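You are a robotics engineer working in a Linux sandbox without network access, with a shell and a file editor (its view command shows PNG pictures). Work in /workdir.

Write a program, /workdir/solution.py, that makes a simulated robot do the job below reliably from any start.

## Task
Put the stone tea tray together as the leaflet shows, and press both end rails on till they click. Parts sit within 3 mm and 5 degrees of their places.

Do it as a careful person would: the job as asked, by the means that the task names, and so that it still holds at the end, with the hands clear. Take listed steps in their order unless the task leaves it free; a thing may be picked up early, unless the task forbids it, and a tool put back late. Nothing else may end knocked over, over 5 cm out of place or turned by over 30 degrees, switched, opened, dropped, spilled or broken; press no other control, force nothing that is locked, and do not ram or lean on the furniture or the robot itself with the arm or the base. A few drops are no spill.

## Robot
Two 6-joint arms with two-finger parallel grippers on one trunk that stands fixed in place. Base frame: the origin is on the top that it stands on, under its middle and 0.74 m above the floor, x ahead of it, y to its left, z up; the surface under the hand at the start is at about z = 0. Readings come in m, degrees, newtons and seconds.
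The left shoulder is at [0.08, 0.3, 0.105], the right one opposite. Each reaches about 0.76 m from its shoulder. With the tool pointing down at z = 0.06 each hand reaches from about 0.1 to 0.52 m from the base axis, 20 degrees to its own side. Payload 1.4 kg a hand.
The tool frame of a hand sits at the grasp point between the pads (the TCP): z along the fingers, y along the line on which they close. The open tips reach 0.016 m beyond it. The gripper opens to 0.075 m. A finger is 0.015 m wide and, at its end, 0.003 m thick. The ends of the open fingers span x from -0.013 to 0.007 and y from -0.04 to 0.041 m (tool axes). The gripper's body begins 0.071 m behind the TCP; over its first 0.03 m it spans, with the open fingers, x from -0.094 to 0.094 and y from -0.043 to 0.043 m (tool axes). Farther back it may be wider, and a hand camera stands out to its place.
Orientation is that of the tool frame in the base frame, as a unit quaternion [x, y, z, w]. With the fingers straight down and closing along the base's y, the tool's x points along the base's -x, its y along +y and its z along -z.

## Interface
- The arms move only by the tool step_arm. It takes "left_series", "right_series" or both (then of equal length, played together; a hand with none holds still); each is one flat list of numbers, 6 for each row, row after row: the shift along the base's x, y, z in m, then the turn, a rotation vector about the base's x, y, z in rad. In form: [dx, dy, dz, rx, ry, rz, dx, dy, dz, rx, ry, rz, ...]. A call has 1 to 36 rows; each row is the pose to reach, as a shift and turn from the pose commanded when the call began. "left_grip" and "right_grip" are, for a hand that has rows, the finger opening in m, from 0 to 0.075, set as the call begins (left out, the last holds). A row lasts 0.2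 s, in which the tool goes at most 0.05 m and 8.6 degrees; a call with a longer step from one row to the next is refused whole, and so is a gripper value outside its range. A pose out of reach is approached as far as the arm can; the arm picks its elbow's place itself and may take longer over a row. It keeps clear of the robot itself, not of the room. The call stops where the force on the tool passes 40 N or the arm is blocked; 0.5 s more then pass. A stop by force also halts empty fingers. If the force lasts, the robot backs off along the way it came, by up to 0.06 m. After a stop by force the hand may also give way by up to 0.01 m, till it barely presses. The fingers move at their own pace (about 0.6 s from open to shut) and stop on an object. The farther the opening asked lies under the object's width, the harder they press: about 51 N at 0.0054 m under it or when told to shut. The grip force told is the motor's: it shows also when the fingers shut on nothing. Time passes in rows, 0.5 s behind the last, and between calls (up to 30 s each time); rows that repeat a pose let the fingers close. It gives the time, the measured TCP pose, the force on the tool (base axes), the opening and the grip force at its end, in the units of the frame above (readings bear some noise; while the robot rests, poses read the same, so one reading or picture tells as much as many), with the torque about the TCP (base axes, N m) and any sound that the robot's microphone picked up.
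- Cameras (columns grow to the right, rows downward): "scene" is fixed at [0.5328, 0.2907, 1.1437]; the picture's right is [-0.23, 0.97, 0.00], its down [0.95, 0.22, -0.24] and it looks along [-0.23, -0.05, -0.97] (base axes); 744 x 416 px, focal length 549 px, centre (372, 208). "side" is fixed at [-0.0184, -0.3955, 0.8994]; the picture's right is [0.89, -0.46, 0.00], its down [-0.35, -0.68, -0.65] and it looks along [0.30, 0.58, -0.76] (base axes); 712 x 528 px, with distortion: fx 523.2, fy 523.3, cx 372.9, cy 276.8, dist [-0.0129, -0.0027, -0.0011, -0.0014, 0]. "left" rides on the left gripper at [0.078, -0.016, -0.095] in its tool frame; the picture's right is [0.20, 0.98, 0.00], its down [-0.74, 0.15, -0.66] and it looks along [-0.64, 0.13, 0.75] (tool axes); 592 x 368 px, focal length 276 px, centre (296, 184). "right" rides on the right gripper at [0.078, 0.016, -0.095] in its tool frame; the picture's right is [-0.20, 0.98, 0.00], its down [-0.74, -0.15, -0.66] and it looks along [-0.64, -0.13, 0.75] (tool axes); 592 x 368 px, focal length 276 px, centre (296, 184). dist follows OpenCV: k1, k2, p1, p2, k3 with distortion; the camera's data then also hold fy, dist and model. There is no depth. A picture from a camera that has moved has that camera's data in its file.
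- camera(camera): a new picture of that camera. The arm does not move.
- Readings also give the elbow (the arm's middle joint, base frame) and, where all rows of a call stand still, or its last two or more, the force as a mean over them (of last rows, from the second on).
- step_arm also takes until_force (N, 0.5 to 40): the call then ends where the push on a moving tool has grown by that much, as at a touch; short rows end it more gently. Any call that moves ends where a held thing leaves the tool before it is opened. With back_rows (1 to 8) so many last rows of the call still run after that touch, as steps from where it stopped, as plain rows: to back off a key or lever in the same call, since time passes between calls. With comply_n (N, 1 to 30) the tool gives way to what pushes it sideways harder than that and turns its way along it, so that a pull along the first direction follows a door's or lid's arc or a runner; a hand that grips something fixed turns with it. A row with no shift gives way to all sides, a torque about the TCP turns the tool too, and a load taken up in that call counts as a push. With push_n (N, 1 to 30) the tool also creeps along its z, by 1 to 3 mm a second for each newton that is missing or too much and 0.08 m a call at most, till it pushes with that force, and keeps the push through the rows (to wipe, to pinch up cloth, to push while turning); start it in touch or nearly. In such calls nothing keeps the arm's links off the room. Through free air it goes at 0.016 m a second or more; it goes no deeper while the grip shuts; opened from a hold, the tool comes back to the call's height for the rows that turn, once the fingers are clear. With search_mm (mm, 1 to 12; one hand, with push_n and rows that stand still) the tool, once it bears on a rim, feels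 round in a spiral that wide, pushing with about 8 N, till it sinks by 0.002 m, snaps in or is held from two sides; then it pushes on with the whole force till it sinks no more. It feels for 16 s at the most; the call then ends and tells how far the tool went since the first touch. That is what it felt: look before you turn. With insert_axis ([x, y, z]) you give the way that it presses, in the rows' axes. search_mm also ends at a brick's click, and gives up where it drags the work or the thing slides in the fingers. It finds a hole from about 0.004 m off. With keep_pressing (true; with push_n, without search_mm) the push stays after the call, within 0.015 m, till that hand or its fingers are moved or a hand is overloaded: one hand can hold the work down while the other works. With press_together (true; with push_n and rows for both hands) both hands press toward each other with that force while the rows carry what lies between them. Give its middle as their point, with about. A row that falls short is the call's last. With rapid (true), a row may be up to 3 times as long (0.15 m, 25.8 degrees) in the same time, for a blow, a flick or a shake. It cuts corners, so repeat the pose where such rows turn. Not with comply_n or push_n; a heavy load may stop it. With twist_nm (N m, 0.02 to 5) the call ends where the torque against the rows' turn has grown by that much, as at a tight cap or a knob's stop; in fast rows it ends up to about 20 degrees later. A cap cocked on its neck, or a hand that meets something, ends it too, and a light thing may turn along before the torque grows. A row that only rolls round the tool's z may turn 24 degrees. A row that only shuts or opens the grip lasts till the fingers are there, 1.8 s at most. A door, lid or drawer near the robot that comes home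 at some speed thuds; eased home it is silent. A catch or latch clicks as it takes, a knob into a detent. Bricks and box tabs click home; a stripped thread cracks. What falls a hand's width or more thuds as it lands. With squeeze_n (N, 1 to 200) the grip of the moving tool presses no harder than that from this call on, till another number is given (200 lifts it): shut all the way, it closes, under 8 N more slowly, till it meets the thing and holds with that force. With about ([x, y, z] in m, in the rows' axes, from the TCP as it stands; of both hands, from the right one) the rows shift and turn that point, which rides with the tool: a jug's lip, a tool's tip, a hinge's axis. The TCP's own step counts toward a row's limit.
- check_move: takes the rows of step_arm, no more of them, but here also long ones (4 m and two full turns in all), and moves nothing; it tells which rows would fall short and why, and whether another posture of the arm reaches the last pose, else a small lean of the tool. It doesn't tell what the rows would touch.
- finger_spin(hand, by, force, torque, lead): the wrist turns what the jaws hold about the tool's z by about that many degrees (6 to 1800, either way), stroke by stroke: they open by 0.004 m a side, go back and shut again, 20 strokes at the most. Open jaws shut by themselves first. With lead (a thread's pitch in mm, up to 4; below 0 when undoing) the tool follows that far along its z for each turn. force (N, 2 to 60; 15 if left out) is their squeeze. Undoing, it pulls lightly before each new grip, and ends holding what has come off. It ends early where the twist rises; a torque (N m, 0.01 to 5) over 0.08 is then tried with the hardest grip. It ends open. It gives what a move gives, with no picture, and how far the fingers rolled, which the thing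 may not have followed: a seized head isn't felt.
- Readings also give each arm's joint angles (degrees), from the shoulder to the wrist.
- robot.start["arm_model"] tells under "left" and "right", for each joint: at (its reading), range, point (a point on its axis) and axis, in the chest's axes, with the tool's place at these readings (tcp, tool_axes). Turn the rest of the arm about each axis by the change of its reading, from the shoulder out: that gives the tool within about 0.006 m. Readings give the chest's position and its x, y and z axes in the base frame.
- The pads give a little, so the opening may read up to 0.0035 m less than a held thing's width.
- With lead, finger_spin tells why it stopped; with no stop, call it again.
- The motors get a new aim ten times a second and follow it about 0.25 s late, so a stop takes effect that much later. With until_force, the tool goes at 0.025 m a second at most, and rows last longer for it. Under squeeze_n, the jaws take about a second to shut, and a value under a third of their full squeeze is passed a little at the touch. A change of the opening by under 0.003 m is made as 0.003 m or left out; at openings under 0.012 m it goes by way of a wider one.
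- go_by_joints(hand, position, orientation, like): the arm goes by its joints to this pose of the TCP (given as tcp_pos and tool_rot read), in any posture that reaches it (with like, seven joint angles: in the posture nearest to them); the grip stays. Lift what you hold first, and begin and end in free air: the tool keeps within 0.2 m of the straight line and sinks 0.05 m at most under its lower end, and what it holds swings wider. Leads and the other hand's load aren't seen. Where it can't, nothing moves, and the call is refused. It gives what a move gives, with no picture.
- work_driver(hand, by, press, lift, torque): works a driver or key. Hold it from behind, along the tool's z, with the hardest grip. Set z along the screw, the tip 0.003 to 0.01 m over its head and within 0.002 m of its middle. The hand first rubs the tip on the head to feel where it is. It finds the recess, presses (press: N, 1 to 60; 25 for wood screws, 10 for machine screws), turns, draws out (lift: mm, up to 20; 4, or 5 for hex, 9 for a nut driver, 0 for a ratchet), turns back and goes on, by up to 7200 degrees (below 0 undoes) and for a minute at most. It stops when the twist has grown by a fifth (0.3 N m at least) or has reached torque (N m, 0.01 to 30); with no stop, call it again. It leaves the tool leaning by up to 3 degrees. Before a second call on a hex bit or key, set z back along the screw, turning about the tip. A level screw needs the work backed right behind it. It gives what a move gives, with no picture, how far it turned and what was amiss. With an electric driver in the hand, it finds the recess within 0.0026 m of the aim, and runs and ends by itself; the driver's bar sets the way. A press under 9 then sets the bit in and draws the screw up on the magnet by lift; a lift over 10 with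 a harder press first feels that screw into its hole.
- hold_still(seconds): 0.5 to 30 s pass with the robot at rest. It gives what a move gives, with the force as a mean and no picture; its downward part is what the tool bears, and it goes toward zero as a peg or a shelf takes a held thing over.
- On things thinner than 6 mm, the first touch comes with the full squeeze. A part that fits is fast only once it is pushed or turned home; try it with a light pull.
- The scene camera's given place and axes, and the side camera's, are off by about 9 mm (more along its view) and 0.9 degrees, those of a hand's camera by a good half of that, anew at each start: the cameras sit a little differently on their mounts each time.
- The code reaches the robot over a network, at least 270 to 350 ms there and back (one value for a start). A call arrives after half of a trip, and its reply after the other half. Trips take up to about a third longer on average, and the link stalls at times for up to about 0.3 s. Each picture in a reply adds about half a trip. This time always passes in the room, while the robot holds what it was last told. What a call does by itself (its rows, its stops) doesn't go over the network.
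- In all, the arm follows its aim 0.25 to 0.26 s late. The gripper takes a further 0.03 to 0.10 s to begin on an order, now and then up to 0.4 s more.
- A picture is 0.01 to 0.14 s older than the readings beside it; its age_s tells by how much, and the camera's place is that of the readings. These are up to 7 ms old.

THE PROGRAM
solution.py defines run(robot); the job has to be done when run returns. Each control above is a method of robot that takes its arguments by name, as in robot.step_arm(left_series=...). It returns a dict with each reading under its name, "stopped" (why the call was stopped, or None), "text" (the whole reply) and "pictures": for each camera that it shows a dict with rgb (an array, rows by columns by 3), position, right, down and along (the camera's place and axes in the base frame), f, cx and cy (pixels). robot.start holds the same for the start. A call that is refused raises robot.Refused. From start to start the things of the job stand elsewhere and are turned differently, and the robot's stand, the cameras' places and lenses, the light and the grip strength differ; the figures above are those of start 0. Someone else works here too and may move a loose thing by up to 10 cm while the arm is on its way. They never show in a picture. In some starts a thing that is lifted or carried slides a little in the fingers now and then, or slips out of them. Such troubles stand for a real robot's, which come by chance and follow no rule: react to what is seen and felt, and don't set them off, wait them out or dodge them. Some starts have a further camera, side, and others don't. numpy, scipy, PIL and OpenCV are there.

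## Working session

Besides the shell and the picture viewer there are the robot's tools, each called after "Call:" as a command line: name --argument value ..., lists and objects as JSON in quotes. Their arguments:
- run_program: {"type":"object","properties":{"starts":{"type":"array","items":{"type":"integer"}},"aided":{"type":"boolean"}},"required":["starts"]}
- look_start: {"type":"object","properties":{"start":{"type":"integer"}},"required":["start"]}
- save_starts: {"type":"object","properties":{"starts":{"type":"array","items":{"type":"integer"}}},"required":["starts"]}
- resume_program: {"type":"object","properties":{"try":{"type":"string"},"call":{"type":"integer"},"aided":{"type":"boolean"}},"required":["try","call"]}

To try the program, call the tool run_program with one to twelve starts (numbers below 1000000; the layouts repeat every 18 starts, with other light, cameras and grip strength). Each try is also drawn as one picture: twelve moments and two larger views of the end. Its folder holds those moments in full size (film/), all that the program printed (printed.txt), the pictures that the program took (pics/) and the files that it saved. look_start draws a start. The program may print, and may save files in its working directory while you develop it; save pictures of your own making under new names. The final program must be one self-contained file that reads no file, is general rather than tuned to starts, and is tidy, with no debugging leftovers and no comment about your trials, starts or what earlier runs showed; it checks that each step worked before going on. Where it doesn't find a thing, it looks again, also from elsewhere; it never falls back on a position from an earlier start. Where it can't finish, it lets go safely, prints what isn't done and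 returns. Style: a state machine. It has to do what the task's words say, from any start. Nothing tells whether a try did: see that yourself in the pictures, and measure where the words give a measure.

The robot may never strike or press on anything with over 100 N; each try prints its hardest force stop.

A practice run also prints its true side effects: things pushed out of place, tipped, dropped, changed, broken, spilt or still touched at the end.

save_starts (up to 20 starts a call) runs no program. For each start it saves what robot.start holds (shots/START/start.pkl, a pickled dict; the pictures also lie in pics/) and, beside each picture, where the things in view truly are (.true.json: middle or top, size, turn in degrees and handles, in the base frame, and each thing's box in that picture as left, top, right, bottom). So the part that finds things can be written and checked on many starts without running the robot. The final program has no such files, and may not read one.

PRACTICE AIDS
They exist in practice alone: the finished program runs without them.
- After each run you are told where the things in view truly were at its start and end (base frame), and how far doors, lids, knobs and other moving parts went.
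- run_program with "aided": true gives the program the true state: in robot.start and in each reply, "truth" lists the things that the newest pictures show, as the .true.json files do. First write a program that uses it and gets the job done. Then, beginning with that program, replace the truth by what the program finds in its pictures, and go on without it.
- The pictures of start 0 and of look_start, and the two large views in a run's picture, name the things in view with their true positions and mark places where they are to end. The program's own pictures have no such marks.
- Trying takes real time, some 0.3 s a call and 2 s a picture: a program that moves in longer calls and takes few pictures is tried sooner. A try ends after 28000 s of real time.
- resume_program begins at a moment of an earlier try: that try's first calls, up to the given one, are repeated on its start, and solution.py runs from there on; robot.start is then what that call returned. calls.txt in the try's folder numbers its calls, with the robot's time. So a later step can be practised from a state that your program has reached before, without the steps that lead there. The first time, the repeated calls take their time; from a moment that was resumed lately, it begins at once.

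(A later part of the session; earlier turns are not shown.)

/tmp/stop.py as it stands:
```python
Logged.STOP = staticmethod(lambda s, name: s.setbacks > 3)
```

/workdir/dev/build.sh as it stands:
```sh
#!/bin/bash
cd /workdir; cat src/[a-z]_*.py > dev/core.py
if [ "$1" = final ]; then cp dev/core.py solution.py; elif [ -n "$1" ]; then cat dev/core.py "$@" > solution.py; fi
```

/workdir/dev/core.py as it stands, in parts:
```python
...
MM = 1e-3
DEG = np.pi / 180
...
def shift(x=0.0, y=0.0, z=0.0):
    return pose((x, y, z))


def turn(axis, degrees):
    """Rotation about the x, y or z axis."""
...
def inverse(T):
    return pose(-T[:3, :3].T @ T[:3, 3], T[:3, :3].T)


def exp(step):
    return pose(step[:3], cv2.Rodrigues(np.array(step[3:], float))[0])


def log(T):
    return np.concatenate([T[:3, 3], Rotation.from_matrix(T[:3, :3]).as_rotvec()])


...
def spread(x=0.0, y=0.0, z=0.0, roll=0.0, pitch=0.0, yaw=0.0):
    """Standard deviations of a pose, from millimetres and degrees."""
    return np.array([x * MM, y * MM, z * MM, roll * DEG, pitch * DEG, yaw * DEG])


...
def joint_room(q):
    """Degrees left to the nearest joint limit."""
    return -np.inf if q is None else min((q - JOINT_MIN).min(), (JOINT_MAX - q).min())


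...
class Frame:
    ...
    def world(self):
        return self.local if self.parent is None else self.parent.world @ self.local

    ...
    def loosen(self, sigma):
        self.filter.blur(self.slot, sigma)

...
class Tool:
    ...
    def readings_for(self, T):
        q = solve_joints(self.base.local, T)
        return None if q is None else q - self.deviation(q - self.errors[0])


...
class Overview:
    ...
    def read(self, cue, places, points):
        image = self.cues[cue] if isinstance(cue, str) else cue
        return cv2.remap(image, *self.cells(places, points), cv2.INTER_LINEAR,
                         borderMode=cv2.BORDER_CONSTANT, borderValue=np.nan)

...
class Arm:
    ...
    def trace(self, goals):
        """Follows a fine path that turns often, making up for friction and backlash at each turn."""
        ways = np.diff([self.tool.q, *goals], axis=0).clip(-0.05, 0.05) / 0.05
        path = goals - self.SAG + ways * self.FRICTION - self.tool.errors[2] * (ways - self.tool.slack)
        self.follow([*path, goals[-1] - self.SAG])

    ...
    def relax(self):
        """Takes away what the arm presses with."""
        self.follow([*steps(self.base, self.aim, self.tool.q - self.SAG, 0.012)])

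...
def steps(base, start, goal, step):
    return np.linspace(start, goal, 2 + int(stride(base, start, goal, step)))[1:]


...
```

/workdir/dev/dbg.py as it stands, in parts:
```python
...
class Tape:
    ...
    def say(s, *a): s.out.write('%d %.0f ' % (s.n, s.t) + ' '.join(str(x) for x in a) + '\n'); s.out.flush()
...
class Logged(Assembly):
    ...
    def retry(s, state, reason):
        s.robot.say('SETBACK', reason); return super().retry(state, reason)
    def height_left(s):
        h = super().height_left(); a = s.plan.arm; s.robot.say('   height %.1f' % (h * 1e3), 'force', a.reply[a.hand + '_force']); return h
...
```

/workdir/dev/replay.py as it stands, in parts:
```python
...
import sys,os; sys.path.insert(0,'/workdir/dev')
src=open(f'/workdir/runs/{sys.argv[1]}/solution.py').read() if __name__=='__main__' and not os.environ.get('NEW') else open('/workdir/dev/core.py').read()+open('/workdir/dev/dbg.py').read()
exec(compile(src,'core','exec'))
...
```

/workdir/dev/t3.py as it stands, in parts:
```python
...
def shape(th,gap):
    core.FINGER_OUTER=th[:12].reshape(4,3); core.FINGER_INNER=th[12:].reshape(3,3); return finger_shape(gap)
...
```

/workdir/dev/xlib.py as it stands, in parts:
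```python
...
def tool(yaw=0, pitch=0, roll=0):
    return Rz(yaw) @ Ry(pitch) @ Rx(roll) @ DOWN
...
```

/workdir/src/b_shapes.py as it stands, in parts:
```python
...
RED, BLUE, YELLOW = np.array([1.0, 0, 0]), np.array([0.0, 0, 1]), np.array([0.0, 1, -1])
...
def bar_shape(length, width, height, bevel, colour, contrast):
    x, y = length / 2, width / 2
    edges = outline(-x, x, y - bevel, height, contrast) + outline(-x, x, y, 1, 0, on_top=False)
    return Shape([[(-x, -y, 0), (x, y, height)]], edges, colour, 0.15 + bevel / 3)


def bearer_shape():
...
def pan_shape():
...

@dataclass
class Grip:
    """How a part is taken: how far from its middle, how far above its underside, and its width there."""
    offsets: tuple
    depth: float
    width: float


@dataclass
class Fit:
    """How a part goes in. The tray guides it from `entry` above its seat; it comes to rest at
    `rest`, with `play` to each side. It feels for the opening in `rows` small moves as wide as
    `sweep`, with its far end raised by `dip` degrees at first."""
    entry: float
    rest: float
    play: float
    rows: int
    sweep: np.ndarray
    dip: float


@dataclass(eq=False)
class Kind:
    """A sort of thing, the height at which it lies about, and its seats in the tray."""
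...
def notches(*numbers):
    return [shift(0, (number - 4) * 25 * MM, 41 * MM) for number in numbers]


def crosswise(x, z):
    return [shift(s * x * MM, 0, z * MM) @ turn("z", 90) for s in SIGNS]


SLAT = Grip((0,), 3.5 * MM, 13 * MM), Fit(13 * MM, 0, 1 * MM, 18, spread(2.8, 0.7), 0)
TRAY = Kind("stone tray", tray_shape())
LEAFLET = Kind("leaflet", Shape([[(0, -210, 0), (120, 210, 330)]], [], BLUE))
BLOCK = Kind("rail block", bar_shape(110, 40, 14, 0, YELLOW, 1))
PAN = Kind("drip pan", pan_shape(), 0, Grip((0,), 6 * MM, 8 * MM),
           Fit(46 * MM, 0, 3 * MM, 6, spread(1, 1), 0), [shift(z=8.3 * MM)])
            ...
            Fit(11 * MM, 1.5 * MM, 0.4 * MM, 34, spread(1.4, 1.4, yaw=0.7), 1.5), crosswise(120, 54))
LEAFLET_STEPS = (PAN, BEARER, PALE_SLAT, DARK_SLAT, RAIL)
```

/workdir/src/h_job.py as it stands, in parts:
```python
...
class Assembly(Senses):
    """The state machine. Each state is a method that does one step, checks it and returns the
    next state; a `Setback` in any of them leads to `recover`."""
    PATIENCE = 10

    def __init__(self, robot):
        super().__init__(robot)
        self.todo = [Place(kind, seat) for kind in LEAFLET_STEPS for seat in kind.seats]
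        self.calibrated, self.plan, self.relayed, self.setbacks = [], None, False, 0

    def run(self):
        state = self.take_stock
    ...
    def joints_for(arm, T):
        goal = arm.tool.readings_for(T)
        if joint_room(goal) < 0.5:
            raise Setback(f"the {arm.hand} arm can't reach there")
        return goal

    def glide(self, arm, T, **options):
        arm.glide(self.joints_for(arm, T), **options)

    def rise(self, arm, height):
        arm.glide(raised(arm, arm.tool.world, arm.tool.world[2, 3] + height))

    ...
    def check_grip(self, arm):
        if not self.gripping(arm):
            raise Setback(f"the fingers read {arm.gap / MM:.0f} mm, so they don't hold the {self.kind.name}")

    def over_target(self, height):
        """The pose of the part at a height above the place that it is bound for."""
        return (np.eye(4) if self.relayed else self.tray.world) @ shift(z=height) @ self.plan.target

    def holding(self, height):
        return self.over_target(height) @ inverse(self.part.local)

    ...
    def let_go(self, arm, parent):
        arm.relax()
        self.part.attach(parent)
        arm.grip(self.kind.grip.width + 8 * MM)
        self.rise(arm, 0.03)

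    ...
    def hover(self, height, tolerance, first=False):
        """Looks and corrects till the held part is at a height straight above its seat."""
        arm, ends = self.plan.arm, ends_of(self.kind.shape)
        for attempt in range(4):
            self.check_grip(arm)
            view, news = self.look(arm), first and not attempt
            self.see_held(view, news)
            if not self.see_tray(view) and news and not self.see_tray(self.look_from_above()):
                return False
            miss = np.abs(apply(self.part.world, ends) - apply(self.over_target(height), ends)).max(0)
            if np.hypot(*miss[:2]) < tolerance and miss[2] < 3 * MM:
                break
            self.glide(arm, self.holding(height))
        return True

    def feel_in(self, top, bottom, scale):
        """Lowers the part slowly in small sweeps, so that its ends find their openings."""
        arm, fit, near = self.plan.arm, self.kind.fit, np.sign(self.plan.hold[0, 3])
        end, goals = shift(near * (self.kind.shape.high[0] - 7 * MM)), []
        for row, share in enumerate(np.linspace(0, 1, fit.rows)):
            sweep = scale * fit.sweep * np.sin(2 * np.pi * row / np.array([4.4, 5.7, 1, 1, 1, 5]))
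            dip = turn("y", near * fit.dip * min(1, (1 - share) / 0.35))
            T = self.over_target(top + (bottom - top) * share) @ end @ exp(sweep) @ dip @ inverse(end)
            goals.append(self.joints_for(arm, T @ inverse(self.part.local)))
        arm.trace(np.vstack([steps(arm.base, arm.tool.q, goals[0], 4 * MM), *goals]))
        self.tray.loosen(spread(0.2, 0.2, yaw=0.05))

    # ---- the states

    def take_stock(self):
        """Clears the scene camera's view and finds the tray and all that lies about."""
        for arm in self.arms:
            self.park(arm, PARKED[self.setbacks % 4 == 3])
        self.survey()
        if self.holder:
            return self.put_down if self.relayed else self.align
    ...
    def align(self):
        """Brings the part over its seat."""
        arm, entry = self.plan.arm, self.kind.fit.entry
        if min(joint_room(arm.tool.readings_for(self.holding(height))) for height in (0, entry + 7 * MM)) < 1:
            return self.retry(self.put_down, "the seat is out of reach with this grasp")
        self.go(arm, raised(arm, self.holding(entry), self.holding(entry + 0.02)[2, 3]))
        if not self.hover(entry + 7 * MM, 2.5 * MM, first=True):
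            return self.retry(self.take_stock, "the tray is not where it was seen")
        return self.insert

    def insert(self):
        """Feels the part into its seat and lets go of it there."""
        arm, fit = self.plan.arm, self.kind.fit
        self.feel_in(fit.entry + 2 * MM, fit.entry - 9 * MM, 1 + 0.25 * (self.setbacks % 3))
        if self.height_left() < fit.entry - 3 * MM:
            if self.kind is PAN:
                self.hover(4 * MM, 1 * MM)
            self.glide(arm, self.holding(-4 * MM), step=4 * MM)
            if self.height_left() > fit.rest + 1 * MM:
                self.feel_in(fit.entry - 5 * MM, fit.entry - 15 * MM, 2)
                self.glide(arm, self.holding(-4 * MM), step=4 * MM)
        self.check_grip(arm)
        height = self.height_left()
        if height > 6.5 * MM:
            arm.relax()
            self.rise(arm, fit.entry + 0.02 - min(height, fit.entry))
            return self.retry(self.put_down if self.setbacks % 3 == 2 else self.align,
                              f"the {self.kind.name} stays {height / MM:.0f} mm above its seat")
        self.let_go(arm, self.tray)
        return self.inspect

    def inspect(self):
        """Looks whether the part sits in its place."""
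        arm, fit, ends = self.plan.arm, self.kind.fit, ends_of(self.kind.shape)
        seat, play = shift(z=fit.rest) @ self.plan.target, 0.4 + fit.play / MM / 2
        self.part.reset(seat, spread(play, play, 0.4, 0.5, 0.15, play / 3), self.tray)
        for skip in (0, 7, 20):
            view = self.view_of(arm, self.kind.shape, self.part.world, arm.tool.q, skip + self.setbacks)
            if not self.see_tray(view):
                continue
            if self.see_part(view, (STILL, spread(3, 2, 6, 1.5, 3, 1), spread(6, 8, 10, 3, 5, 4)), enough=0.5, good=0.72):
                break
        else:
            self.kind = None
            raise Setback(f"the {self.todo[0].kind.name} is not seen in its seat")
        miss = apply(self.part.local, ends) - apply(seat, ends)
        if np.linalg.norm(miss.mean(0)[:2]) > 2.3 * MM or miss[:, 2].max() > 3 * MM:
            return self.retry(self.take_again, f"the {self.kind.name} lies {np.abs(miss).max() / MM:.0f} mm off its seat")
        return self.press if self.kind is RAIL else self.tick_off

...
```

View /workdir/viz/a.png

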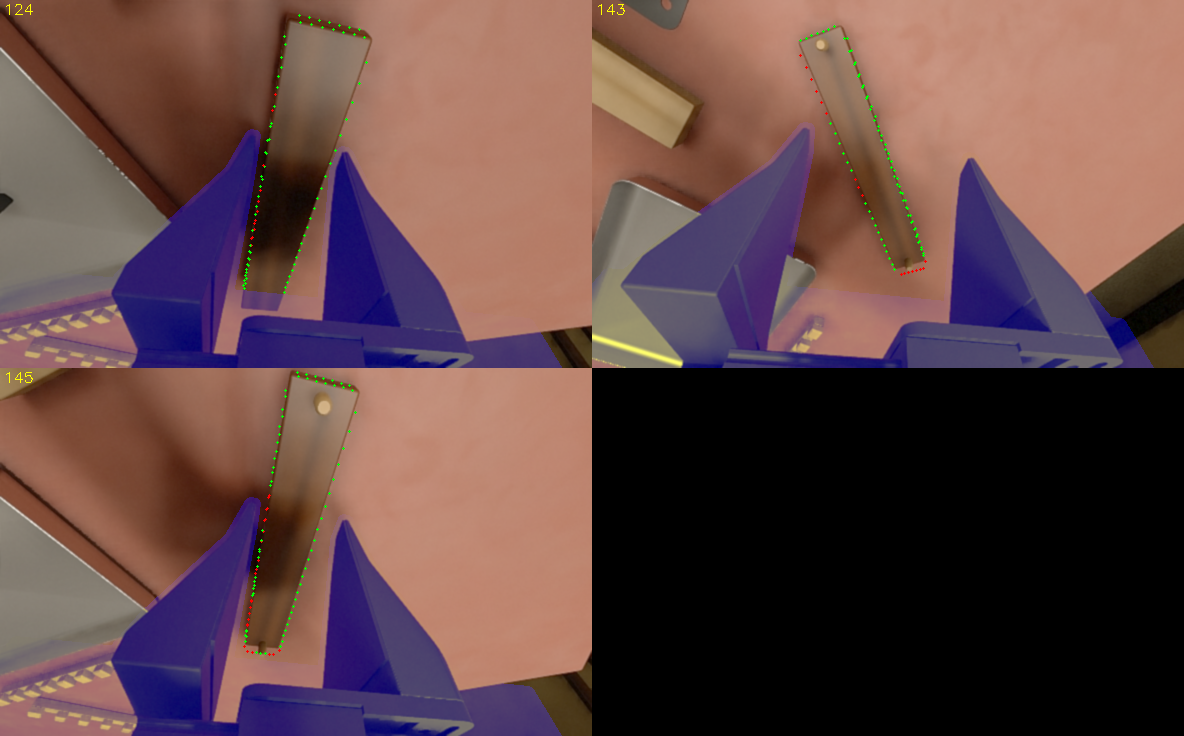

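```bash
cd /workdir && cat > /tmp/ed.py <<'EOF'
def sub(f,a,b,c=1):
    s=open('/workdir/src/'+f).read(); assert a in s,(f,a); open('/workdir/src/'+f,'w').write(s.replace(a,b,c))
def between(f,a,b,new):
    s=open('/workdir/src/'+f).read(); i=s.index(a); j=s.index(b,i) if b else len(s); open('/workdir/src/'+f,'w').write(s[:i]+new+s[j:])
EOF
python3 - <<'EOF'
exec(open('/tmp/ed.py').read())
between('b_shapes.py','@dataclass\nclass Fit:','@dataclass(eq=False)','''@dataclass
class Stroke:
    """A stage of putting a part in. In so many rows it comes to `goal`: the heights of its leading
    and its trailing end above the seat, and its shift towards the leading end. Meanwhile it feels
    for its opening in waves along it, across it and about the leading end, given as (width, rows)."""
    rows: int
    goal: tuple
    along: tuple = (0, 1)
    across: tuple = (0, 1)
    about: tuple = (0, 1)


@dataclass
class Fit:
    """How a part goes in: the tray guides it from `entry` above its seat, and it comes to rest
    at `rest` with `play` to each side."""
    entry: float
    rest: float
    play: float
    strokes: tuple


''')
between('b_shapes.py','SLAT = Grip','TRAY = Kind','''PAN_FIT = Fit(46 * MM, 0, 3 * MM, (Stroke(0, (48, 48, 0)), Stroke(7, (37, 37, 0), (1.5, 7), (1.5, 5))))
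BEARER_FIT = Fit(24 * MM, 0, 0.5 * MM, (Stroke(0, (26, 30, -2.5)),
                                        Stroke(18, (17, 28, -2.5), across=(3, 7)),
                                        Stroke(3, (17, 26, 2)),
                                        Stroke(18, (13, 16, 1.5), about=(1.1, 7))))
SLAT_FIT = Fit(13 * MM, 0, 1 * MM, (Stroke(0, (15, 19, -4)),
                                    Stroke(3, (8, 18, -4)),
                                    Stroke(3, (8, 17, 3)),
                                    Stroke(4, (8, 9, 3)),
                                    Stroke(16, (0, 2, 0), across=(2, 7), about=(0.5, 11))))
RAIL_FIT = Fit(11 * MM, 1.5 * MM, 0.4 * MM, (Stroke(0, (11.5, 18, -1.3)),
                                             Stroke(64, (5, 18, -1.3), (4.2, 7), (3, 30)),
                                             Stroke(3, (4, 13, -0.5)),
                                             Stroke(32, (2, 3, 0), (0.9, 5), about=(1.2, 8))))
SLAT_GRIP = Grip((0,), 3.5 * MM, 13 * MM)
RAIL_GRIP = Grip((45 * MM, 70 * MM, -45 * MM, -70 * MM), 4 * MM, 30 * MM)
''')
between('b_shapes.py','PAN = Kind','LEAFLET_STEPS','''PAN = Kind("drip pan", pan_shape(), 0, Grip((0,), 6 * MM, 8 * MM), PAN_FIT, [shift(z=8.3 * MM)])
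BEARER = Kind("bearer", bearer_shape(), 0, Grip((37.5 * MM,), 4 * MM, 12 * MM), BEARER_FIT, crosswise(70, 30))
PALE_SLAT = Kind("pale slat", bar_shape(240, 13, 13, 0, YELLOW, 1), 0, SLAT_GRIP, SLAT_FIT, notches(1, 3, 4, 5, 7))
DARK_SLAT = Kind("dark slat", bar_shape(240, 13, 13, 0.15, RED, -1), 0, SLAT_GRIP, SLAT_FIT, notches(2, 6))
RAIL = Kind("end rail", bar_shape(204, 30, 12, 0.35, RED, -1), 13 * MM, RAIL_GRIP, RAIL_FIT, crosswise(120, 54))
''')
between('h_job.py','    def feel_in(self','    # ---- the states','''    def feel_in(self, before, stroke):
        """Makes one stroke, the wider the more often it has failed; tells whether the part followed."""
        arm, lead = self.plan.arm, np.copysign(1, self.plan.hold[0, 3])
        end, goals = lead * (self.kind.shape.high[0] - 7 * MM), []
        widths, periods = np.transpose([stroke.along, stroke.across, stroke.about])
        for row, (low, high, outward) in enumerate(np.linspace(before.goal, stroke.goal, stroke.rows + 1) * MM):
            along, across, about = (0.75 + 0.25 * self.tries) * widths * np.sin(2 * np.pi * row / periods)
            T = shift(end + lead * outward, 0, low) @ exp(spread(along, across, yaw=about))
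            T = self.over_target(0) @ T @ turn("y", (high - low) / (2 * end) / DEG) @ shift(-end) @ inverse(self.part.local)
            goals.append(self.joints_for(arm, T))
        arm.trace(np.vstack([steps(arm.base, arm.tool.q, goals[0], 4 * MM), *goals[1:]]))
        return arm.tool.world[2, 3] - T[2, 3] < 4.5 * MM

''')
between('h_job.py','    def insert(self):','    def inspect(self):','''    def insert(self):
        """Feels the part into its seat and lets go of it there."""
        arm, fit = self.plan.arm, self.kind.fit
        if all(self.feel_in(*pair) for pair in zip(fit.strokes, fit.strokes[1:])):
            if self.kind is PAN:
                self.hover(4 * MM, 1 * MM)
            self.glide(arm, self.holding(-4 * MM), step=4 * MM)
        self.tray.loosen(spread(0.3, 0.3, yaw=0.07))
        self.check_grip(arm)
        height = self.height_left()
        if height > 5.5 * MM:
            arm.relax()
            self.rise(arm, fit.entry + 0.02 - min(height, fit.entry))
            return self.retry(self.align, f"the {self.kind.name} stays {height / MM:.0f} mm above its seat")
        self.let_go(arm, self.tray)
        return self.inspect

''')
sub('h_job.py','''        if min(joint_room(arm.tool.readings_for(self.holding(height))) for height in (0, entry + 7 * MM)) < 1:
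            return self.retry(self.put_down, "the seat is out of reach with this grasp")
''','''        room = min(joint_room(arm.tool.readings_for(self.holding(height))) for height in (0, entry + 7 * MM))
        self.tries += 1
        if room < 0.5 or self.tries > 3:
            return self.retry(self.put_down, f"the {self.kind.name} doesn't go in with this grasp")
''')
sub('h_job.py','''        self.check_grip(arm)
        return self.set_aside if self.relayed else self.align''','''        self.check_grip(arm)
        self.tries = 0
        return self.set_aside if self.relayed else self.align''')
sub('h_job.py','''self.relayed, self.setbacks = [], None, False, 0''','''self.relayed = [], None, False
        self.setbacks = self.tries = 0''')
sub('h_job.py','''joint_room(goal) < 0.5:''','''joint_room(goal) < -1.5:''')
sub('h_job.py','PATIENCE = 10','PATIENCE = 12')
EOF
python3 - <<'EOF'
s=open('/workdir/dev/dbg.py').read()
s=s.replace('''    def height_left(s):''','''    def feel_in(s, a, b):
        r = super().feel_in(a, b); s.robot.say('      stroke', b.goal, 'h %.1f' % (Assembly.height_left(s) * 1e3), '' if r else 'STUCK'); return r
    def height_left(s):''')
open('/workdir/dev/dbg.py','w').write(s)
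EOF
echo 'Logged.STOP = staticmethod(lambda s, name: s.setbacks > 6)' > /tmp/stop.py; dev/build.sh dev/dbg.py /tmp/stop.py && python3 -c "import solution"
```

```text
(no output)
```

Call:
run_program --starts '[0,1,3,4,5,6,7,8]' --aided true

```text
start 0: the program ran to its end; ended at 946 s after 421 calls; force stops 0; side effects: none; picture: runs/020_start0/film.png
truly, at the start (base frame, m): stone tea tray middle [0.372, 0.24, 0.027], turned -85.0 degrees; drip pan middle [0.33, 0.49, 0.01], turned 0.0 degrees; notched bearer middle [0.257, 0.62, 0.01], turned -90.0 degrees; notched bearer middle [0.407, 0.662, 0.01], turned -95.0 degrees; pale slat middle [0.371, -0.013, 0.007], turned -3.0 degrees; dark slat middle [0.249, -0.105, 0.007], turned 0.0 degrees; pale slat middle [0.342, 0.047, 0.007], turned -6.0 degrees; pale slat middle [0.44, -0.252, 0.007], turned 16.0 degrees; pale slat middle [0.311, -0.068, 0.007], turned 1.0 degrees; dark slat middle [0.339, -0.146, 0.007], turned 2.0 degrees; pale slat middle [0.336, -0.18, 0.007], turned 0.0 degrees; end rail middle [0.155, 0.388, 0.015], turned -6.0 degrees; end rail middle [0.141, 0.084, 0.015], turned 14.0 degrees; tea tray leaflet middle [0.615, 0.241, 0.133], turned -94.0 degrees; rail block middle [0.155, 0.388, 0.007], turned -96.0 degrees; rail block middle [0.141, 0.084, 0.007], turned -76.0 degrees
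truly, at the end (base frame, m): stone tea tray middle [0.372, 0.24, 0.027], turned -85.0 degrees; drip pan middle [0.371, 0.238, 0.018], turned -85.0 degrees; notched bearer middle [0.365, 0.31, 0.04], turned -85.0 degrees; notched bearer middle [0.378, 0.17, 0.04], turned -85.0 degrees; pale slat middle [0.396, 0.243, 0.048], turned -85.0 degrees; dark slat middle [0.422, 0.244, 0.048], turned -85.0 degrees; pale slat middle [0.446, 0.246, 0.048], turned -85.0 degrees; pale slat middle [0.297, 0.233, 0.048], turned -85.0 degrees; pale slat middle [0.372, 0.239, 0.048], turned -85.0 degrees; dark slat middle [0.322, 0.235, 0.048], turned 95.0 degrees; pale slat middle [0.347, 0.238, 0.048], turned 95.0 degrees; end rail middle [0.361, 0.36, 0.055], turned -85.0 degrees; end rail middle [0.383, 0.121, 0.055], turned 95.0 degrees; rail block middle [0.155, 0.388, 0.007], turned -96.0 degrees
Setback: the drip pan is not where it was seen.
Setback: the hand stays 22 mm from its place at the bearer.
The tea tray is put together.

start 1: the program ran to its end; ended at 1198 s after 497 calls; force stops 0; side effects: none; picture: runs/020_start1/film.png
truly, at the start (base frame, m): stone tea tray middle [0.433, 0.239, 0.027], turned -92.0 degrees; drip pan middle [0.372, 0.479, 0.01], turned -1.0 degrees; notched bearer middle [0.347, 0.608, 0.01], turned -84.0 degrees; notched bearer middle [0.295, 0.726, 0.01], turned 136.0 degrees; pale slat middle [0.3, -0.004, 0.007], turned 5.0 degrees; dark slat middle [0.409, -0.107, 0.007], turned 171.0 degrees; pale slat middle [0.37, 0.046, 0.007], turned 0.0 degrees; pale slat middle [0.353, -0.216, 0.007], turned 2.0 degrees; pale slat middle [0.386, -0.048, 0.007], turned 0.0 degrees; dark slat middle [0.288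, -0.305, 0.007], turned 160.0 degrees; pale slat middle [0.403, -0.157, 0.007], turned 0.0 degrees; end rail middle [0.126, 0.444, 0.012], turned -175.0 degrees; end rail middle [0.239, 0.168, 0.015], turned -29.0 degrees; rail block middle [0.215, 0.345, 0.007], turned -90.0 degrees; rail block middle [0.239, 0.168, 0.007], turned -119.0 degrees; tea tray leaflet middle [0.675, 0.178, 0.133], turned -94.0 degrees
truly, at the end (base frame, m): stone tea tray middle [0.433, 0.239, 0.027], turned -92.0 degrees; drip pan middle [0.432, 0.237, 0.018], turned -92.0 degrees; notched bearer middle [0.435, 0.309, 0.04], turned -92.0 degrees; notched bearer middle [0.431, 0.168, 0.04], turned 88.0 degrees; pale slat middle [0.508, 0.236, 0.048], turned -91.0 degrees; dark slat middle [0.482, 0.236, 0.048], turned -92.0 degrees; pale slat middle [0.457, 0.237, 0.048], turned -92.0 degrees; pale slat middle [0.358, 0.241, 0.048], turned 88.0 degrees; pale slat middle [0.433, 0.24, 0.048], turned -92.0 degrees; dark slat middle [0.383, 0.239, 0.048], turned -92.0 degrees; pale slat middle [0.408, 0.24, 0.048], turned 88.0 degrees; end rail middle [0.437, 0.359, 0.055], turned 88.0 degrees; end rail middle [0.43, 0.119, 0.055], turned 88.0 degrees
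Setback: the pale slat lies 10 mm off its seat.
Setback: the end rail stays 10 mm above its seat.
The tea tray is put together.

start 3: the program ran to its end; ended at 1239 s after 619 calls; force stops 0; side effects: none; picture: runs/020_start3/film.png
truly, at the start (base frame, m): stone tea tray middle [0.432, 0.174, 0.027], turned -94.0 degrees; drip pan middle [0.388, 0.435, 0.01], turned 2.0 degrees; notched bearer middle [0.209, 0.561, 0.01], turned -98.0 degrees; notched bearer middle [0.432, 0.625, 0.01], turned -112.0 degrees; pale slat middle [0.363, -0.054, 0.007], turned -3.0 degrees; dark slat middle [0.433, -0.142, 0.007], turned -1.0 degrees; pale slat middle [0.383, -0.016, 0.007], turned 0.0 degrees; pale slat middle [0.262, -0.337, 0.007], turned 173.0 degrees; pale slat middle [0.364, -0.1, 0.007], turned 3.0 degrees; dark slat middle [0.346, -0.18, 0.007], turned 0.0 degrees; pale slat middle [0.453, -0.226, 0.007], turned -8.0 degrees; end rail middle [0.217, 0.326, 0.015], turned -8.0 degrees; end rail middle [0.147, 0.074, 0.012], turned 9.0 degrees; rail block middle [0.217, 0.326, 0.007], turned -98.0 degrees; tea tray leaflet middle [0.672, 0.267, 0.133], turned -90.0 degrees; rail block middle [0.215, 0.045, 0.007], turned -90.0 degrees
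truly, at the end (base frame, m): stone tea tray middle [0.432, 0.174, 0.027], turned -94.0 degrees; drip pan middle [0.431, 0.173, 0.018], turned -93.0 degrees; notched bearer middle [0.436, 0.244, 0.04], turned -93.0 degrees; notched bearer middle [0.428, 0.104, 0.04], turned -94.0 degrees; pale slat middle [0.457, 0.173, 0.048], turned -93.0 degrees; dark slat middle [0.382, 0.178, 0.048], turned -93.0 degrees; pale slat middle [0.506, 0.17, 0.048], turned 87.0 degrees; pale slat middle [0.357, 0.179, 0.048], turned -93.0 degrees; pale slat middle [0.432, 0.175, 0.048], turned -94.0 degrees; dark slat middle [0.482, 0.172, 0.048], turned 87.0 degrees; pale slat middle [0.407, 0.177, 0.048], turned -93.0 degrees; end rail middle [0.44, 0.294, 0.055], turned -94.0 degrees; end rail middle [0.425, 0.054, 0.055], turned 86.0 degrees
Setback: the drip pan lies 2 mm off its seat.
The tea tray is put together.

start 4: the program ran to its end; ended at 1893 s after 2568 calls; force stops 0; side effects: none; picture: runs/020_start4/film.png
truly, at the start (base frame, m): stone tea tray middle [0.408, 0.098, 0.027], turned -8.0 degrees; drip pan middle [0.386, 0.345, 0.01], turned 4.0 degrees; notched bearer middle [0.392, 0.468, 0.01], turned -86.0 degrees; notched bearer middle [0.328, 0.538, 0.01], turned 109.0 degrees; pale slat middle [0.397, -0.147, 0.007], turned -4.0 degrees; dark slat middle [0.366, -0.244, 0.007], turned -5.0 degrees; pale slat middle [0.399, -0.061, 0.007], turned -4.0 degrees; pale slat middle [0.397, -0.448, 0.007], turned 152.0 degrees; pale slat middle [0.392, -0.195, 0.007], turned 1.0 degrees; dark slat middle [0.443, -0.296, 0.007], turned -1.0 degrees; pale slat middle [0.451, -0.354, 0.007], turned 2.0 degrees; end rail middle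 [0.22, 0.189, 0.015], turned 2.0 degrees; end rail middle [0.145, 0.123, 0.012], turned 172.0 degrees; rail block middle [0.22, 0.189, 0.007], turned -88.0 degrees; rail block middle [0.215, -0.055, 0.007], turned -90.0 degrees; tea tray leaflet middle [0.684, 0.065, 0.133], turned -91.0 degrees
truly, at the end (base frame, m): stone tea tray middle [0.408, 0.098, 0.027], turned -8.0 degrees; drip pan middle [0.409, 0.099, 0.018], turned -8.0 degrees; notched bearer middle [0.478, 0.089, 0.04], turned -8.0 degrees; notched bearer middle [0.339, 0.108, 0.04], turned -8.0 degrees; pale slat middle [0.411, 0.124, 0.048], turned 172.0 degrees; dark slat middle [0.414, 0.148, 0.048], turned 172.0 degrees; pale slat middle [0.418, 0.173, 0.048], turned -8.0 degrees; pale slat middle [0.397, 0.024, 0.048], turned -8.0 degrees; pale slat middle [0.409, 0.098, 0.048], turned 172.0 degrees; dark slat middle [0.401, 0.049, 0.048], turned 172.0 degrees; pale slat middle [0.405, 0.074, 0.048], turned 172.0 degrees; end rail middle [0.289, 0.115, 0.055], turned -8.0 degrees; end rail middle [0.145, 0.123, 0.012], turned 172.0 degrees
Setback: the pale slat is not under the hand.
Setback: neither hand can bring the end rail to the tray.
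Setback: neither hand can bring the end rail to the tray.
Setback: neither hand can bring the end rail to the tray.
Setback: neither hand can bring the end rail to the tray.
Setback: neither hand can bring the end rail to the tray.
Setback: neither hand can bring the end rail to the tray.
Setback: neither hand can bring the end rail to the tray.

start 5: the program ran to its end; ended at 1140 s after 551 calls; force stops 0; side effects: none; picture: runs/020_start5/film.png
truly, at the start (base frame, m): stone tea tray middle [0.387, 0.176, 0.027], turned -90.0 degrees; drip pan middle [0.398, 0.428, 0.01], turned 0.0 degrees; notched bearer middle [0.469, 0.573, 0.01], turned -99.0 degrees; notched bearer middle [0.244, 0.636, 0.01], turned 148.0 degrees; pale slat middle [0.39, -0.051, 0.007], turned 5.0 degrees; dark slat middle [0.452, -0.356, 0.007], turned 156.0 degrees; pale slat middle [0.365, 0.012, 0.007], turned -2.0 degrees; pale slat middle [0.364, -0.274, 0.007], turned -1.0 degrees; pale slat middle [0.356, -0.13, 0.007], turned 6.0 degrees; dark slat middle [0.37, -0.177, 0.007], turned 0.0 degrees; pale slat middle [0.495, -0.218, 0.007], turned -174.0 degrees; end rail middle [0.206, 0.297, 0.015], turned 24.0 degrees; end rail middle [0.154, 0.055, 0.015], turned 0.0 degrees; rail block middle [0.206, 0.297, 0.007], turned -66.0 degrees; tea tray leaflet middle [0.64, 0.297, 0.133], turned -88.0 degrees; rail block middle [0.154, 0.055, 0.007], turned -90.0 degrees
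truly, at the end (base frame, m): stone tea tray middle [0.387, 0.176, 0.027], turned -90.0 degrees; drip pan middle [0.386, 0.174, 0.018], turned -90.0 degrees; notched bearer middle [0.386, 0.106, 0.04], turned -90.0 degrees; notched bearer middle [0.387, 0.245, 0.04], turned 90.0 degrees; pale slat middle [0.411, 0.176, 0.048], turned -90.0 degrees; dark slat middle [0.337, 0.176, 0.048], turned -90.0 degrees; pale slat middle [0.461, 0.176, 0.048], turned -90.0 degrees; pale slat middle [0.361, 0.176, 0.048], turned 90.0 degrees; pale slat middle [0.386, 0.176, 0.048], turned 90.0 degrees; dark slat middle [0.437, 0.176, 0.048], turned 89.0 degrees; pale slat middle [0.312, 0.177, 0.048], turned -90.0 degrees; end rail middle [0.388, 0.295, 0.055], turned 90.0 degrees; end rail middle [0.386, 0.056, 0.055], turned 90.0 degrees
Setback: the pale slat is not under the hand.
The tea tray is put together.

start 6: the program ran to its end; ended at 1017 s after 498 calls; force stops 0; side effects: none; picture: runs/020_start6/film.png
truly, at the start (base frame, m): stone tea tray middle [0.409, -0.203, 0.027], turned 5.0 degrees; drip pan middle [0.395, 0.036, 0.01], turned -2.0 degrees; notched bearer middle [0.502, 0.263, 0.01], turned -79.0 degrees; notched bearer middle [0.338, 0.192, 0.01], turned -87.0 degrees; pale slat middle [0.423, -0.582, 0.007], turned 2.0 degrees; dark slat middle [0.371, -0.536, 0.007], turned -4.0 degrees; pale slat middle [0.355, -0.402, 0.007], turned 31.0 degrees; pale slat middle [0.47, -0.712, 0.007], turned -25.0 degrees; pale slat middle [0.386, -0.498, 0.007], turned 0.0 degrees; dark slat middle [0.148, -0.608, 0.007], turned 107.0 degrees; pale slat middle [0.343, -0.623, 0.007], turned 1.0 degrees; end rail middle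 [0.162, -0.115, 0.015], turned 15.0 degrees; end rail middle [0.182, -0.367, 0.015], turned -8.0 degrees; rail block middle [0.182, -0.367, 0.007], turned -98.0 degrees
truly, at the end (base frame, m): stone tea tray middle [0.409, -0.203, 0.027], turned 5.0 degrees; drip pan middle [0.412, -0.203, 0.018], turned 5.0 degrees; notched bearer middle [0.339, -0.209, 0.04], turned -175.0 degrees; notched bearer middle [0.479, -0.197, 0.04], turned -175.0 degrees; pale slat middle [0.406, -0.178, 0.048], turned 5.0 degrees; dark slat middle [0.404, -0.153, 0.048], turned 5.0 degrees; pale slat middle [0.415, -0.278, 0.048], turned 5.0 degrees; pale slat middle [0.402, -0.128, 0.048], turned 5.0 degrees; pale slat middle [0.412, -0.228, 0.048], turned 5.0 degrees; dark slat middle [0.413, -0.253, 0.048], turned -175.0 degrees; pale slat middle [0.41, -0.203, 0.048], turned 5.0 degrees; end rail middle [0.29, -0.213, 0.055], turned 5.0 degrees; end rail middle [0.529, -0.193, 0.055], turned 5.0 degrees
Setback: the right arm was stopped: stopped in row 16 (right hand): the held thing left the tool; the commanded pose is now the measured one.
The tea tray is put together.

start 7: the program ran to its end; ended at 194 s after 80 calls; force stops 0; side effects: none; picture: runs/020_start7/film.png
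truly, at the start (base frame, m): stone tea tray middle [0.367, 0.24, 0.027], turned -97.0 degrees; drip pan middle [0.319, 0.491, 0.01], turned 1.0 degrees; notched bearer middle [0.37, 0.616, 0.01], turned 92.0 degrees; notched bearer middle [0.41, 0.73, 0.01], turned 34.0 degrees; pale slat middle [0.332, -0.002, 0.007], turned 5.0 degrees; dark slat middle [0.459, -0.121, 0.007], turned -178.0 degrees; pale slat middle [0.272, 0.053, 0.007], turned 7.0 degrees; pale slat middle [0.38, -0.214, 0.007], turned 3.0 degrees; pale slat middle [0.345, -0.063, 0.007], turned -3.0 degrees; dark slat middle [0.37, -0.286, 0.007], turned 175.0 degrees; pale slat middle [0.318, -0.169, 0.007], turned -2.0 degrees; end rail middle [0.141, 0.375, 0.015], turned -3.0 degrees; end rail middle [0.117, 0.112, 0.015], turned 0.0 degrees; rail block middle [0.141, 0.375, 0.007], turned -93.0 degrees; yellow tea caddy middle [0.32, -0.62, 0.017], turned -90.0 degrees; green tea caddy middle [0.22, -0.62, 0.017], turned -90.0 degrees
truly, at the end (base frame, m): stone tea tray middle [0.367, 0.24, 0.027], turned -97.0 degrees; drip pan middle [0.364, 0.238, 0.018], turned -97.0 degrees; notched bearer middle [0.37, 0.616, 0.01], turned 92.0 degrees; notched bearer middle [0.41, 0.73, 0.01], turned 34.0 degrees; pale slat middle [0.332, -0.002, 0.007], turned 5.0 degrees; dark slat middle [0.459, -0.121, 0.007], turned -178.0 degrees; pale slat middle [0.272, 0.053, 0.007], turned 7.0 degrees; pale slat middle [0.38, -0.214, 0.007], turned 3.0 degrees; pale slat middle [0.345, -0.063, 0.007], turned -3.0 degrees; dark slat middle [0.37, -0.286, 0.007], turned 175.0 degrees; pale slat middle [0.318, -0.169, 0.007], turned -2.0 degrees; end rail middle [0.141, 0.375, 0.015], turned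 -3.0 degrees; end rail middle [0.117, 0.112, 0.015], turned 0.0 degrees
Setback: the drip pan lies 2 mm off its seat.
Setback: the left arm was stopped: stopped in row 6 (left hand): the held thing left the tool; the commanded pose is now the measured one.
Setback: no drip pan is in sight.
Setback: no drip pan is in sight.
Setback: no drip pan is in sight.
Setback: no drip pan is in sight.
Setback: no drip pan is in sight.

start 8: the program ran to its end; ended at 1293 s after 500 calls; force stops 0; side effects: none; picture: runs/020_start8/film.png
truly, at the start (base frame, m): stone tea tray middle [0.405, 0.174, 0.027], turned -83.0 degrees; drip pan middle [0.387, 0.442, 0.01], turned 176.0 degrees; notched bearer middle [0.331, 0.56, 0.01], turned -91.0 degrees; notched bearer middle [0.368, 0.673, 0.01], turned -64.0 degrees; pale slat middle [0.384, -0.046, 0.007], turned 3.0 degrees; dark slat middle [0.396, -0.32, 0.007], turned 175.0 degrees; pale slat middle [0.366, -0.011, 0.007], turned 0.0 degrees; pale slat middle [0.372, -0.271, 0.007], turned 0.0 degrees; pale slat middle [0.289, -0.114, 0.007], turned 6.0 degrees; dark slat middle [0.563, -0.083, 0.007], turned 1.0 degrees; pale slat middle [0.428, -0.232, 0.007], turned -2.0 degrees; end rail middle [0.162, 0.476, 0.012], turned -16.0 degrees; end rail middle [0.164, 0.096, 0.015], turned 12.0 degrees; rail block middle [0.215, 0.295, 0.007], turned -90.0 degrees; tea tray leaflet middle [0.69, 0.228, 0.133], turned -88.0 degrees; rail block middle [0.164, 0.096, 0.007], turned -78.0 degrees
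truly, at the end (base frame, m): stone tea tray middle [0.405, 0.173, 0.027], turned -83.0 degrees; drip pan middle [0.405, 0.171, 0.018], turned 97.0 degrees; notched bearer middle [0.396, 0.243, 0.04], turned -83.0 degrees; notched bearer middle [0.414, 0.104, 0.04], turned -83.0 degrees; pale slat middle [0.406, 0.173, 0.048], turned -83.0 degrees; dark slat middle [0.356, 0.166, 0.048], turned -83.0 degrees; pale slat middle [0.479, 0.183, 0.048], turned -83.0 degrees; pale slat middle [0.33, 0.165, 0.048], turned 97.0 degrees; pale slat middle [0.43, 0.176, 0.048], turned -83.0 degrees; dark slat middle [0.455, 0.18, 0.048], turned 97.0 degrees; pale slat middle [0.381, 0.17, 0.048], turned 97.0 degrees; end rail middle [0.39, 0.293, 0.055], turned -83.0 degrees; end rail middle [0.42, 0.054, 0.055], turned 97.0 degrees
Setback: the hand stays 7 mm from its place at the pale slat.
Setback: the right arm can't reach there.
Setback: the right arm can't reach there.
Setback: the right arm can't reach there.
Setback: the right arm can't reach there.
Setback: the right arm can't reach there.
The tea tray is put together.
```

```bash
cd /workdir; cat > dev/sb <<'EOF'
#!/bin/bash
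# sb RUN [lines before] : context of setbacks
grep -B${2:-6} -E "SETBACK|Traceback" /workdir/runs/$1/log.txt | cut -c1-${3:-165}
EOF
chmod +x dev/sb; for s in 0 1 3 5; do echo "=== $s"; dev/sb 020_start$s 8; done
```

```text
=== 0
17 61     stone tray OK q0.85/0.9/302 [-0.2 -0.4  0.4 -0.1 -0.   0.1] true-est [ 2.7 -4.7  1.  -0.1]
19 68     stone tray OK q0.90/0.9/284 [-0.3 -0.5  0.5 -0.1  0.1 -0.1] true-est [ 2.4 -4.8  1.  -0.1]
21 75     stone tray OK q0.90/0.9/171 [-0.5  0.8 -0.5  0.1  0.  -0.1] true-est [ 2.3 -5.1  1.  -0.1]
23 84     stone tray OK q0.92/0.9/169 [ 0.2 -0.1  0.2 -0.  -0.  -0. ] true-est [ 2.1 -5.1  1.  -0.1]
23 84 CHOOSE
23 84    plan drip pan left cost 0.2  lean 0 off 0 roll 0 at [327. 483.]
23 84 APPROACH
25 89     drip pan FAIL q0.48/0.6/67 q0.45/0.5/67 [ 0. -0.  0. -0. -0.  0.] true-est [ 2.6  7.2  0.  -0.2]
25 89 SETBACK the drip pan is not where it was seen
--
87 224     bearer OK q0.89/0.9/240 q0.89/0.9/240 [-5.  -2.  -0.1 -0.1 -0.  -0.6] true-est [-5.8 -1.3  1.3  0.6]
89 227     bearer OK q0.91/0.8/98 [ 0.6 -0.6 -0.4  0.   0.   0.1] true-est [-6.4 -0.8  1.3  0.5]
90 230       glide [ -9.9 -12.6  -5. ] miss [ 9.7 12.1 -1.8] dq [-0.2  0.6  0.4  3.4  0.2  0.1] err [ 0.18  0.18 -0.24 -3.6  -0.09 -0.13]
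91 230     bearer OK q0.91/0.8/98 [ 0.2 -2.1  0.8 -0.2  0.2  0.2] true-est [-5.7  0.7  1.3  0.4]
92 233       glide [ -9.8 -10.2   2.6] miss [ 8.5  9.  -6.6] dq [-0.   0.2 -0.7  3.9  0.1  0.2] err [-0.04  0.28  0.82 -3.56  0.11  0.05]
93 233     bearer OK q0.91/0.8/99 [ 0.1  0.5 -0.3  0.1 -0.1  0. ] true-est [-6.2  0.5  1.3  0.4]
94 236       glide [-8.6 -9.5  6.3] miss [15.  15.7  3.2] dq [-0.  -0.4 -0.5  3.6 -0.1 -0. ] err [ 0.05  0.18 -1.49 -4.2  -0.09  0.02]
95 236     bearer OK q0.93/0.8/96 [ 0.5  0.2 -0.5  0.1 -0.1  0. ] true-est [-6.   0.5  1.3  0.4]
95 236 SETBACK the hand stays 22 mm from its place at the bearer
=== 1
121 272       stroke (8, 9, 3) h 7.7 
122 277       stroke (0, 2, 0) h 4.5 
123 279       glide [-1.4 -0.6 -8.5] miss [1.2 0.5 7.1] dq [-0.3  0.6  0.8 -0.6  0.6 -0.3] err [ 0.28 -0.57 -0.52  0.4  -0.58  0.26]
123 279    height 3.1 force [-1.3, 0.7, 0.5]
126 285       glide [-0.1  0.  30. ] miss [-0.1 -0.8 -2. ] dq [ 0.1 -3.2 -1.3  1.5 -0.3 -0.1] err [-0.    0.38 -0.22  0.2   0.13  0.11]
126 285 INSPECT
128 289     stone tray OK q0.92/0.9/188 [ 0.   0.7  0.1  0.1 -0.   0. ] true-est [-1.8 -1.9  1.  -0.6]
128 289     pale slat OK q0.57/1.0/81 q0.99/1.0/81 [-0.1 -0.7  3.9 -3.3  2.7  0.4] true-est [-2.2 -2.5  6.  -0. ] TILT 7
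128 289 SETBACK the pale slat lies 10 mm off its seat
--
440 1010     end rail OK q0.96/1.0/31 [ 0. -0.  0.  0. -0. -0.] true-est [-0.4 -0.4  0.8  0.2] TILT 1
440 1010     stone tray OK q0.99/1.0/46 [-0.1 -0.1  0.1 -0.   0.  -0. ] true-est [-0.1  1.3  1.  -0.6]
440 1010 INSERT
442 1026       stroke (5, 18, -1.3) h 12.4 
443 1028       stroke (4, 13, -0.5) h 10.5 
444 1036       stroke (2, 3, 0) h 9.8 STUCK
444 1036    height 9.8 force [-1.2, -0.6, 3.2]
446 1040       glide [-0.  -0.  21.2] miss [-0.1 -0.4  1. ] dq [-0.   0.7 -6.1  5.3  0.   0. ] err [-0.05 -0.27  0.24 -0.15 -0.02 -0.  ]
446 1040 SETBACK the end rail stays 10 mm above its seat
=== 3
49 121     stone tray OK q0.92/0.3/50 q0.94/0.7/50 [-0.8  0.3 -0.   0.  -0.  -0.1] true-est [-1.2  3.8  1.4 -0.6]
50 124       glide [ 2.3 -0.2  2.9] miss [-2.   0.1 -3. ] dq [ 0.  -0.1 -0.6  0.2  0.1 -0.1] err [-0.    0.06  0.6  -0.33 -0.16  0.12]
51 126       glide [ 2.  -0.1 -5. ] miss [-1.9  0.   4.4] dq [ 0.   0.3  0.6 -1.3  0.2 -0.1] err [ 0.14 -0.44 -0.4   1.03 -0.28  0.02]
51 126    height 0.4 force [1.1, -0.4, 3.3]
54 131       glide [-0.  0. 30.] miss [-1.7  0.6 -0.5] dq [ 0.  -1.1 -5.1  6.3  0.  -0. ] err [ 0.01 -0.3   0.5  -0.05 -0.09 -0.08]
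54 131 INSPECT
56 135     stone tray OK q0.91/0.9/113 [ 1.   0.2 -0.6  0.1 -0.   0.1] true-est [-1.7  3.9  1.4 -0.6]
56 135     drip pan OK q0.84/1.0/67 [ 1.6 -1.7  0.3 -0.4  0.   0. ] true-est [ 2.2 -4.1 -0.1 -0.6]
56 135 SETBACK the drip pan lies 2 mm off its seat
=== 5
122 284 INSPECT
124 288     stone tray OK q0.94/0.9/211 [-0.4  0.5  0.   0.   0.  -0.1] true-est [-4.5  4.8  0.8 -0.2]
124 288     pale slat OK q0.97/1.0/94 [-0.7 -0.5 -0.2  0.1  0.   0.1] true-est [ 5.6 -5.3  0.1 -0.3]
124 288 CHOOSE
124 288    plan pale slat left cost 1.7  lean 8 off 2 roll 0 at [399. -46.]
124 288 APPROACH
126 296     pale slat OK q0.90/1.0/87 [ 0.  -0.1  2.4 -0.2 -0.1  0.5] true-est [-9.3 -5.2 -0.7 -1. ]
128 302     pale slat FAIL q0.08/0.0/52 q0.09/0.2/56 [ 0.  0.  0.  0. -0.  0.] true-est [-51.4 -80.2  -0.7  -0. ]
128 302 SETBACK the pale slat is not under the hand
```

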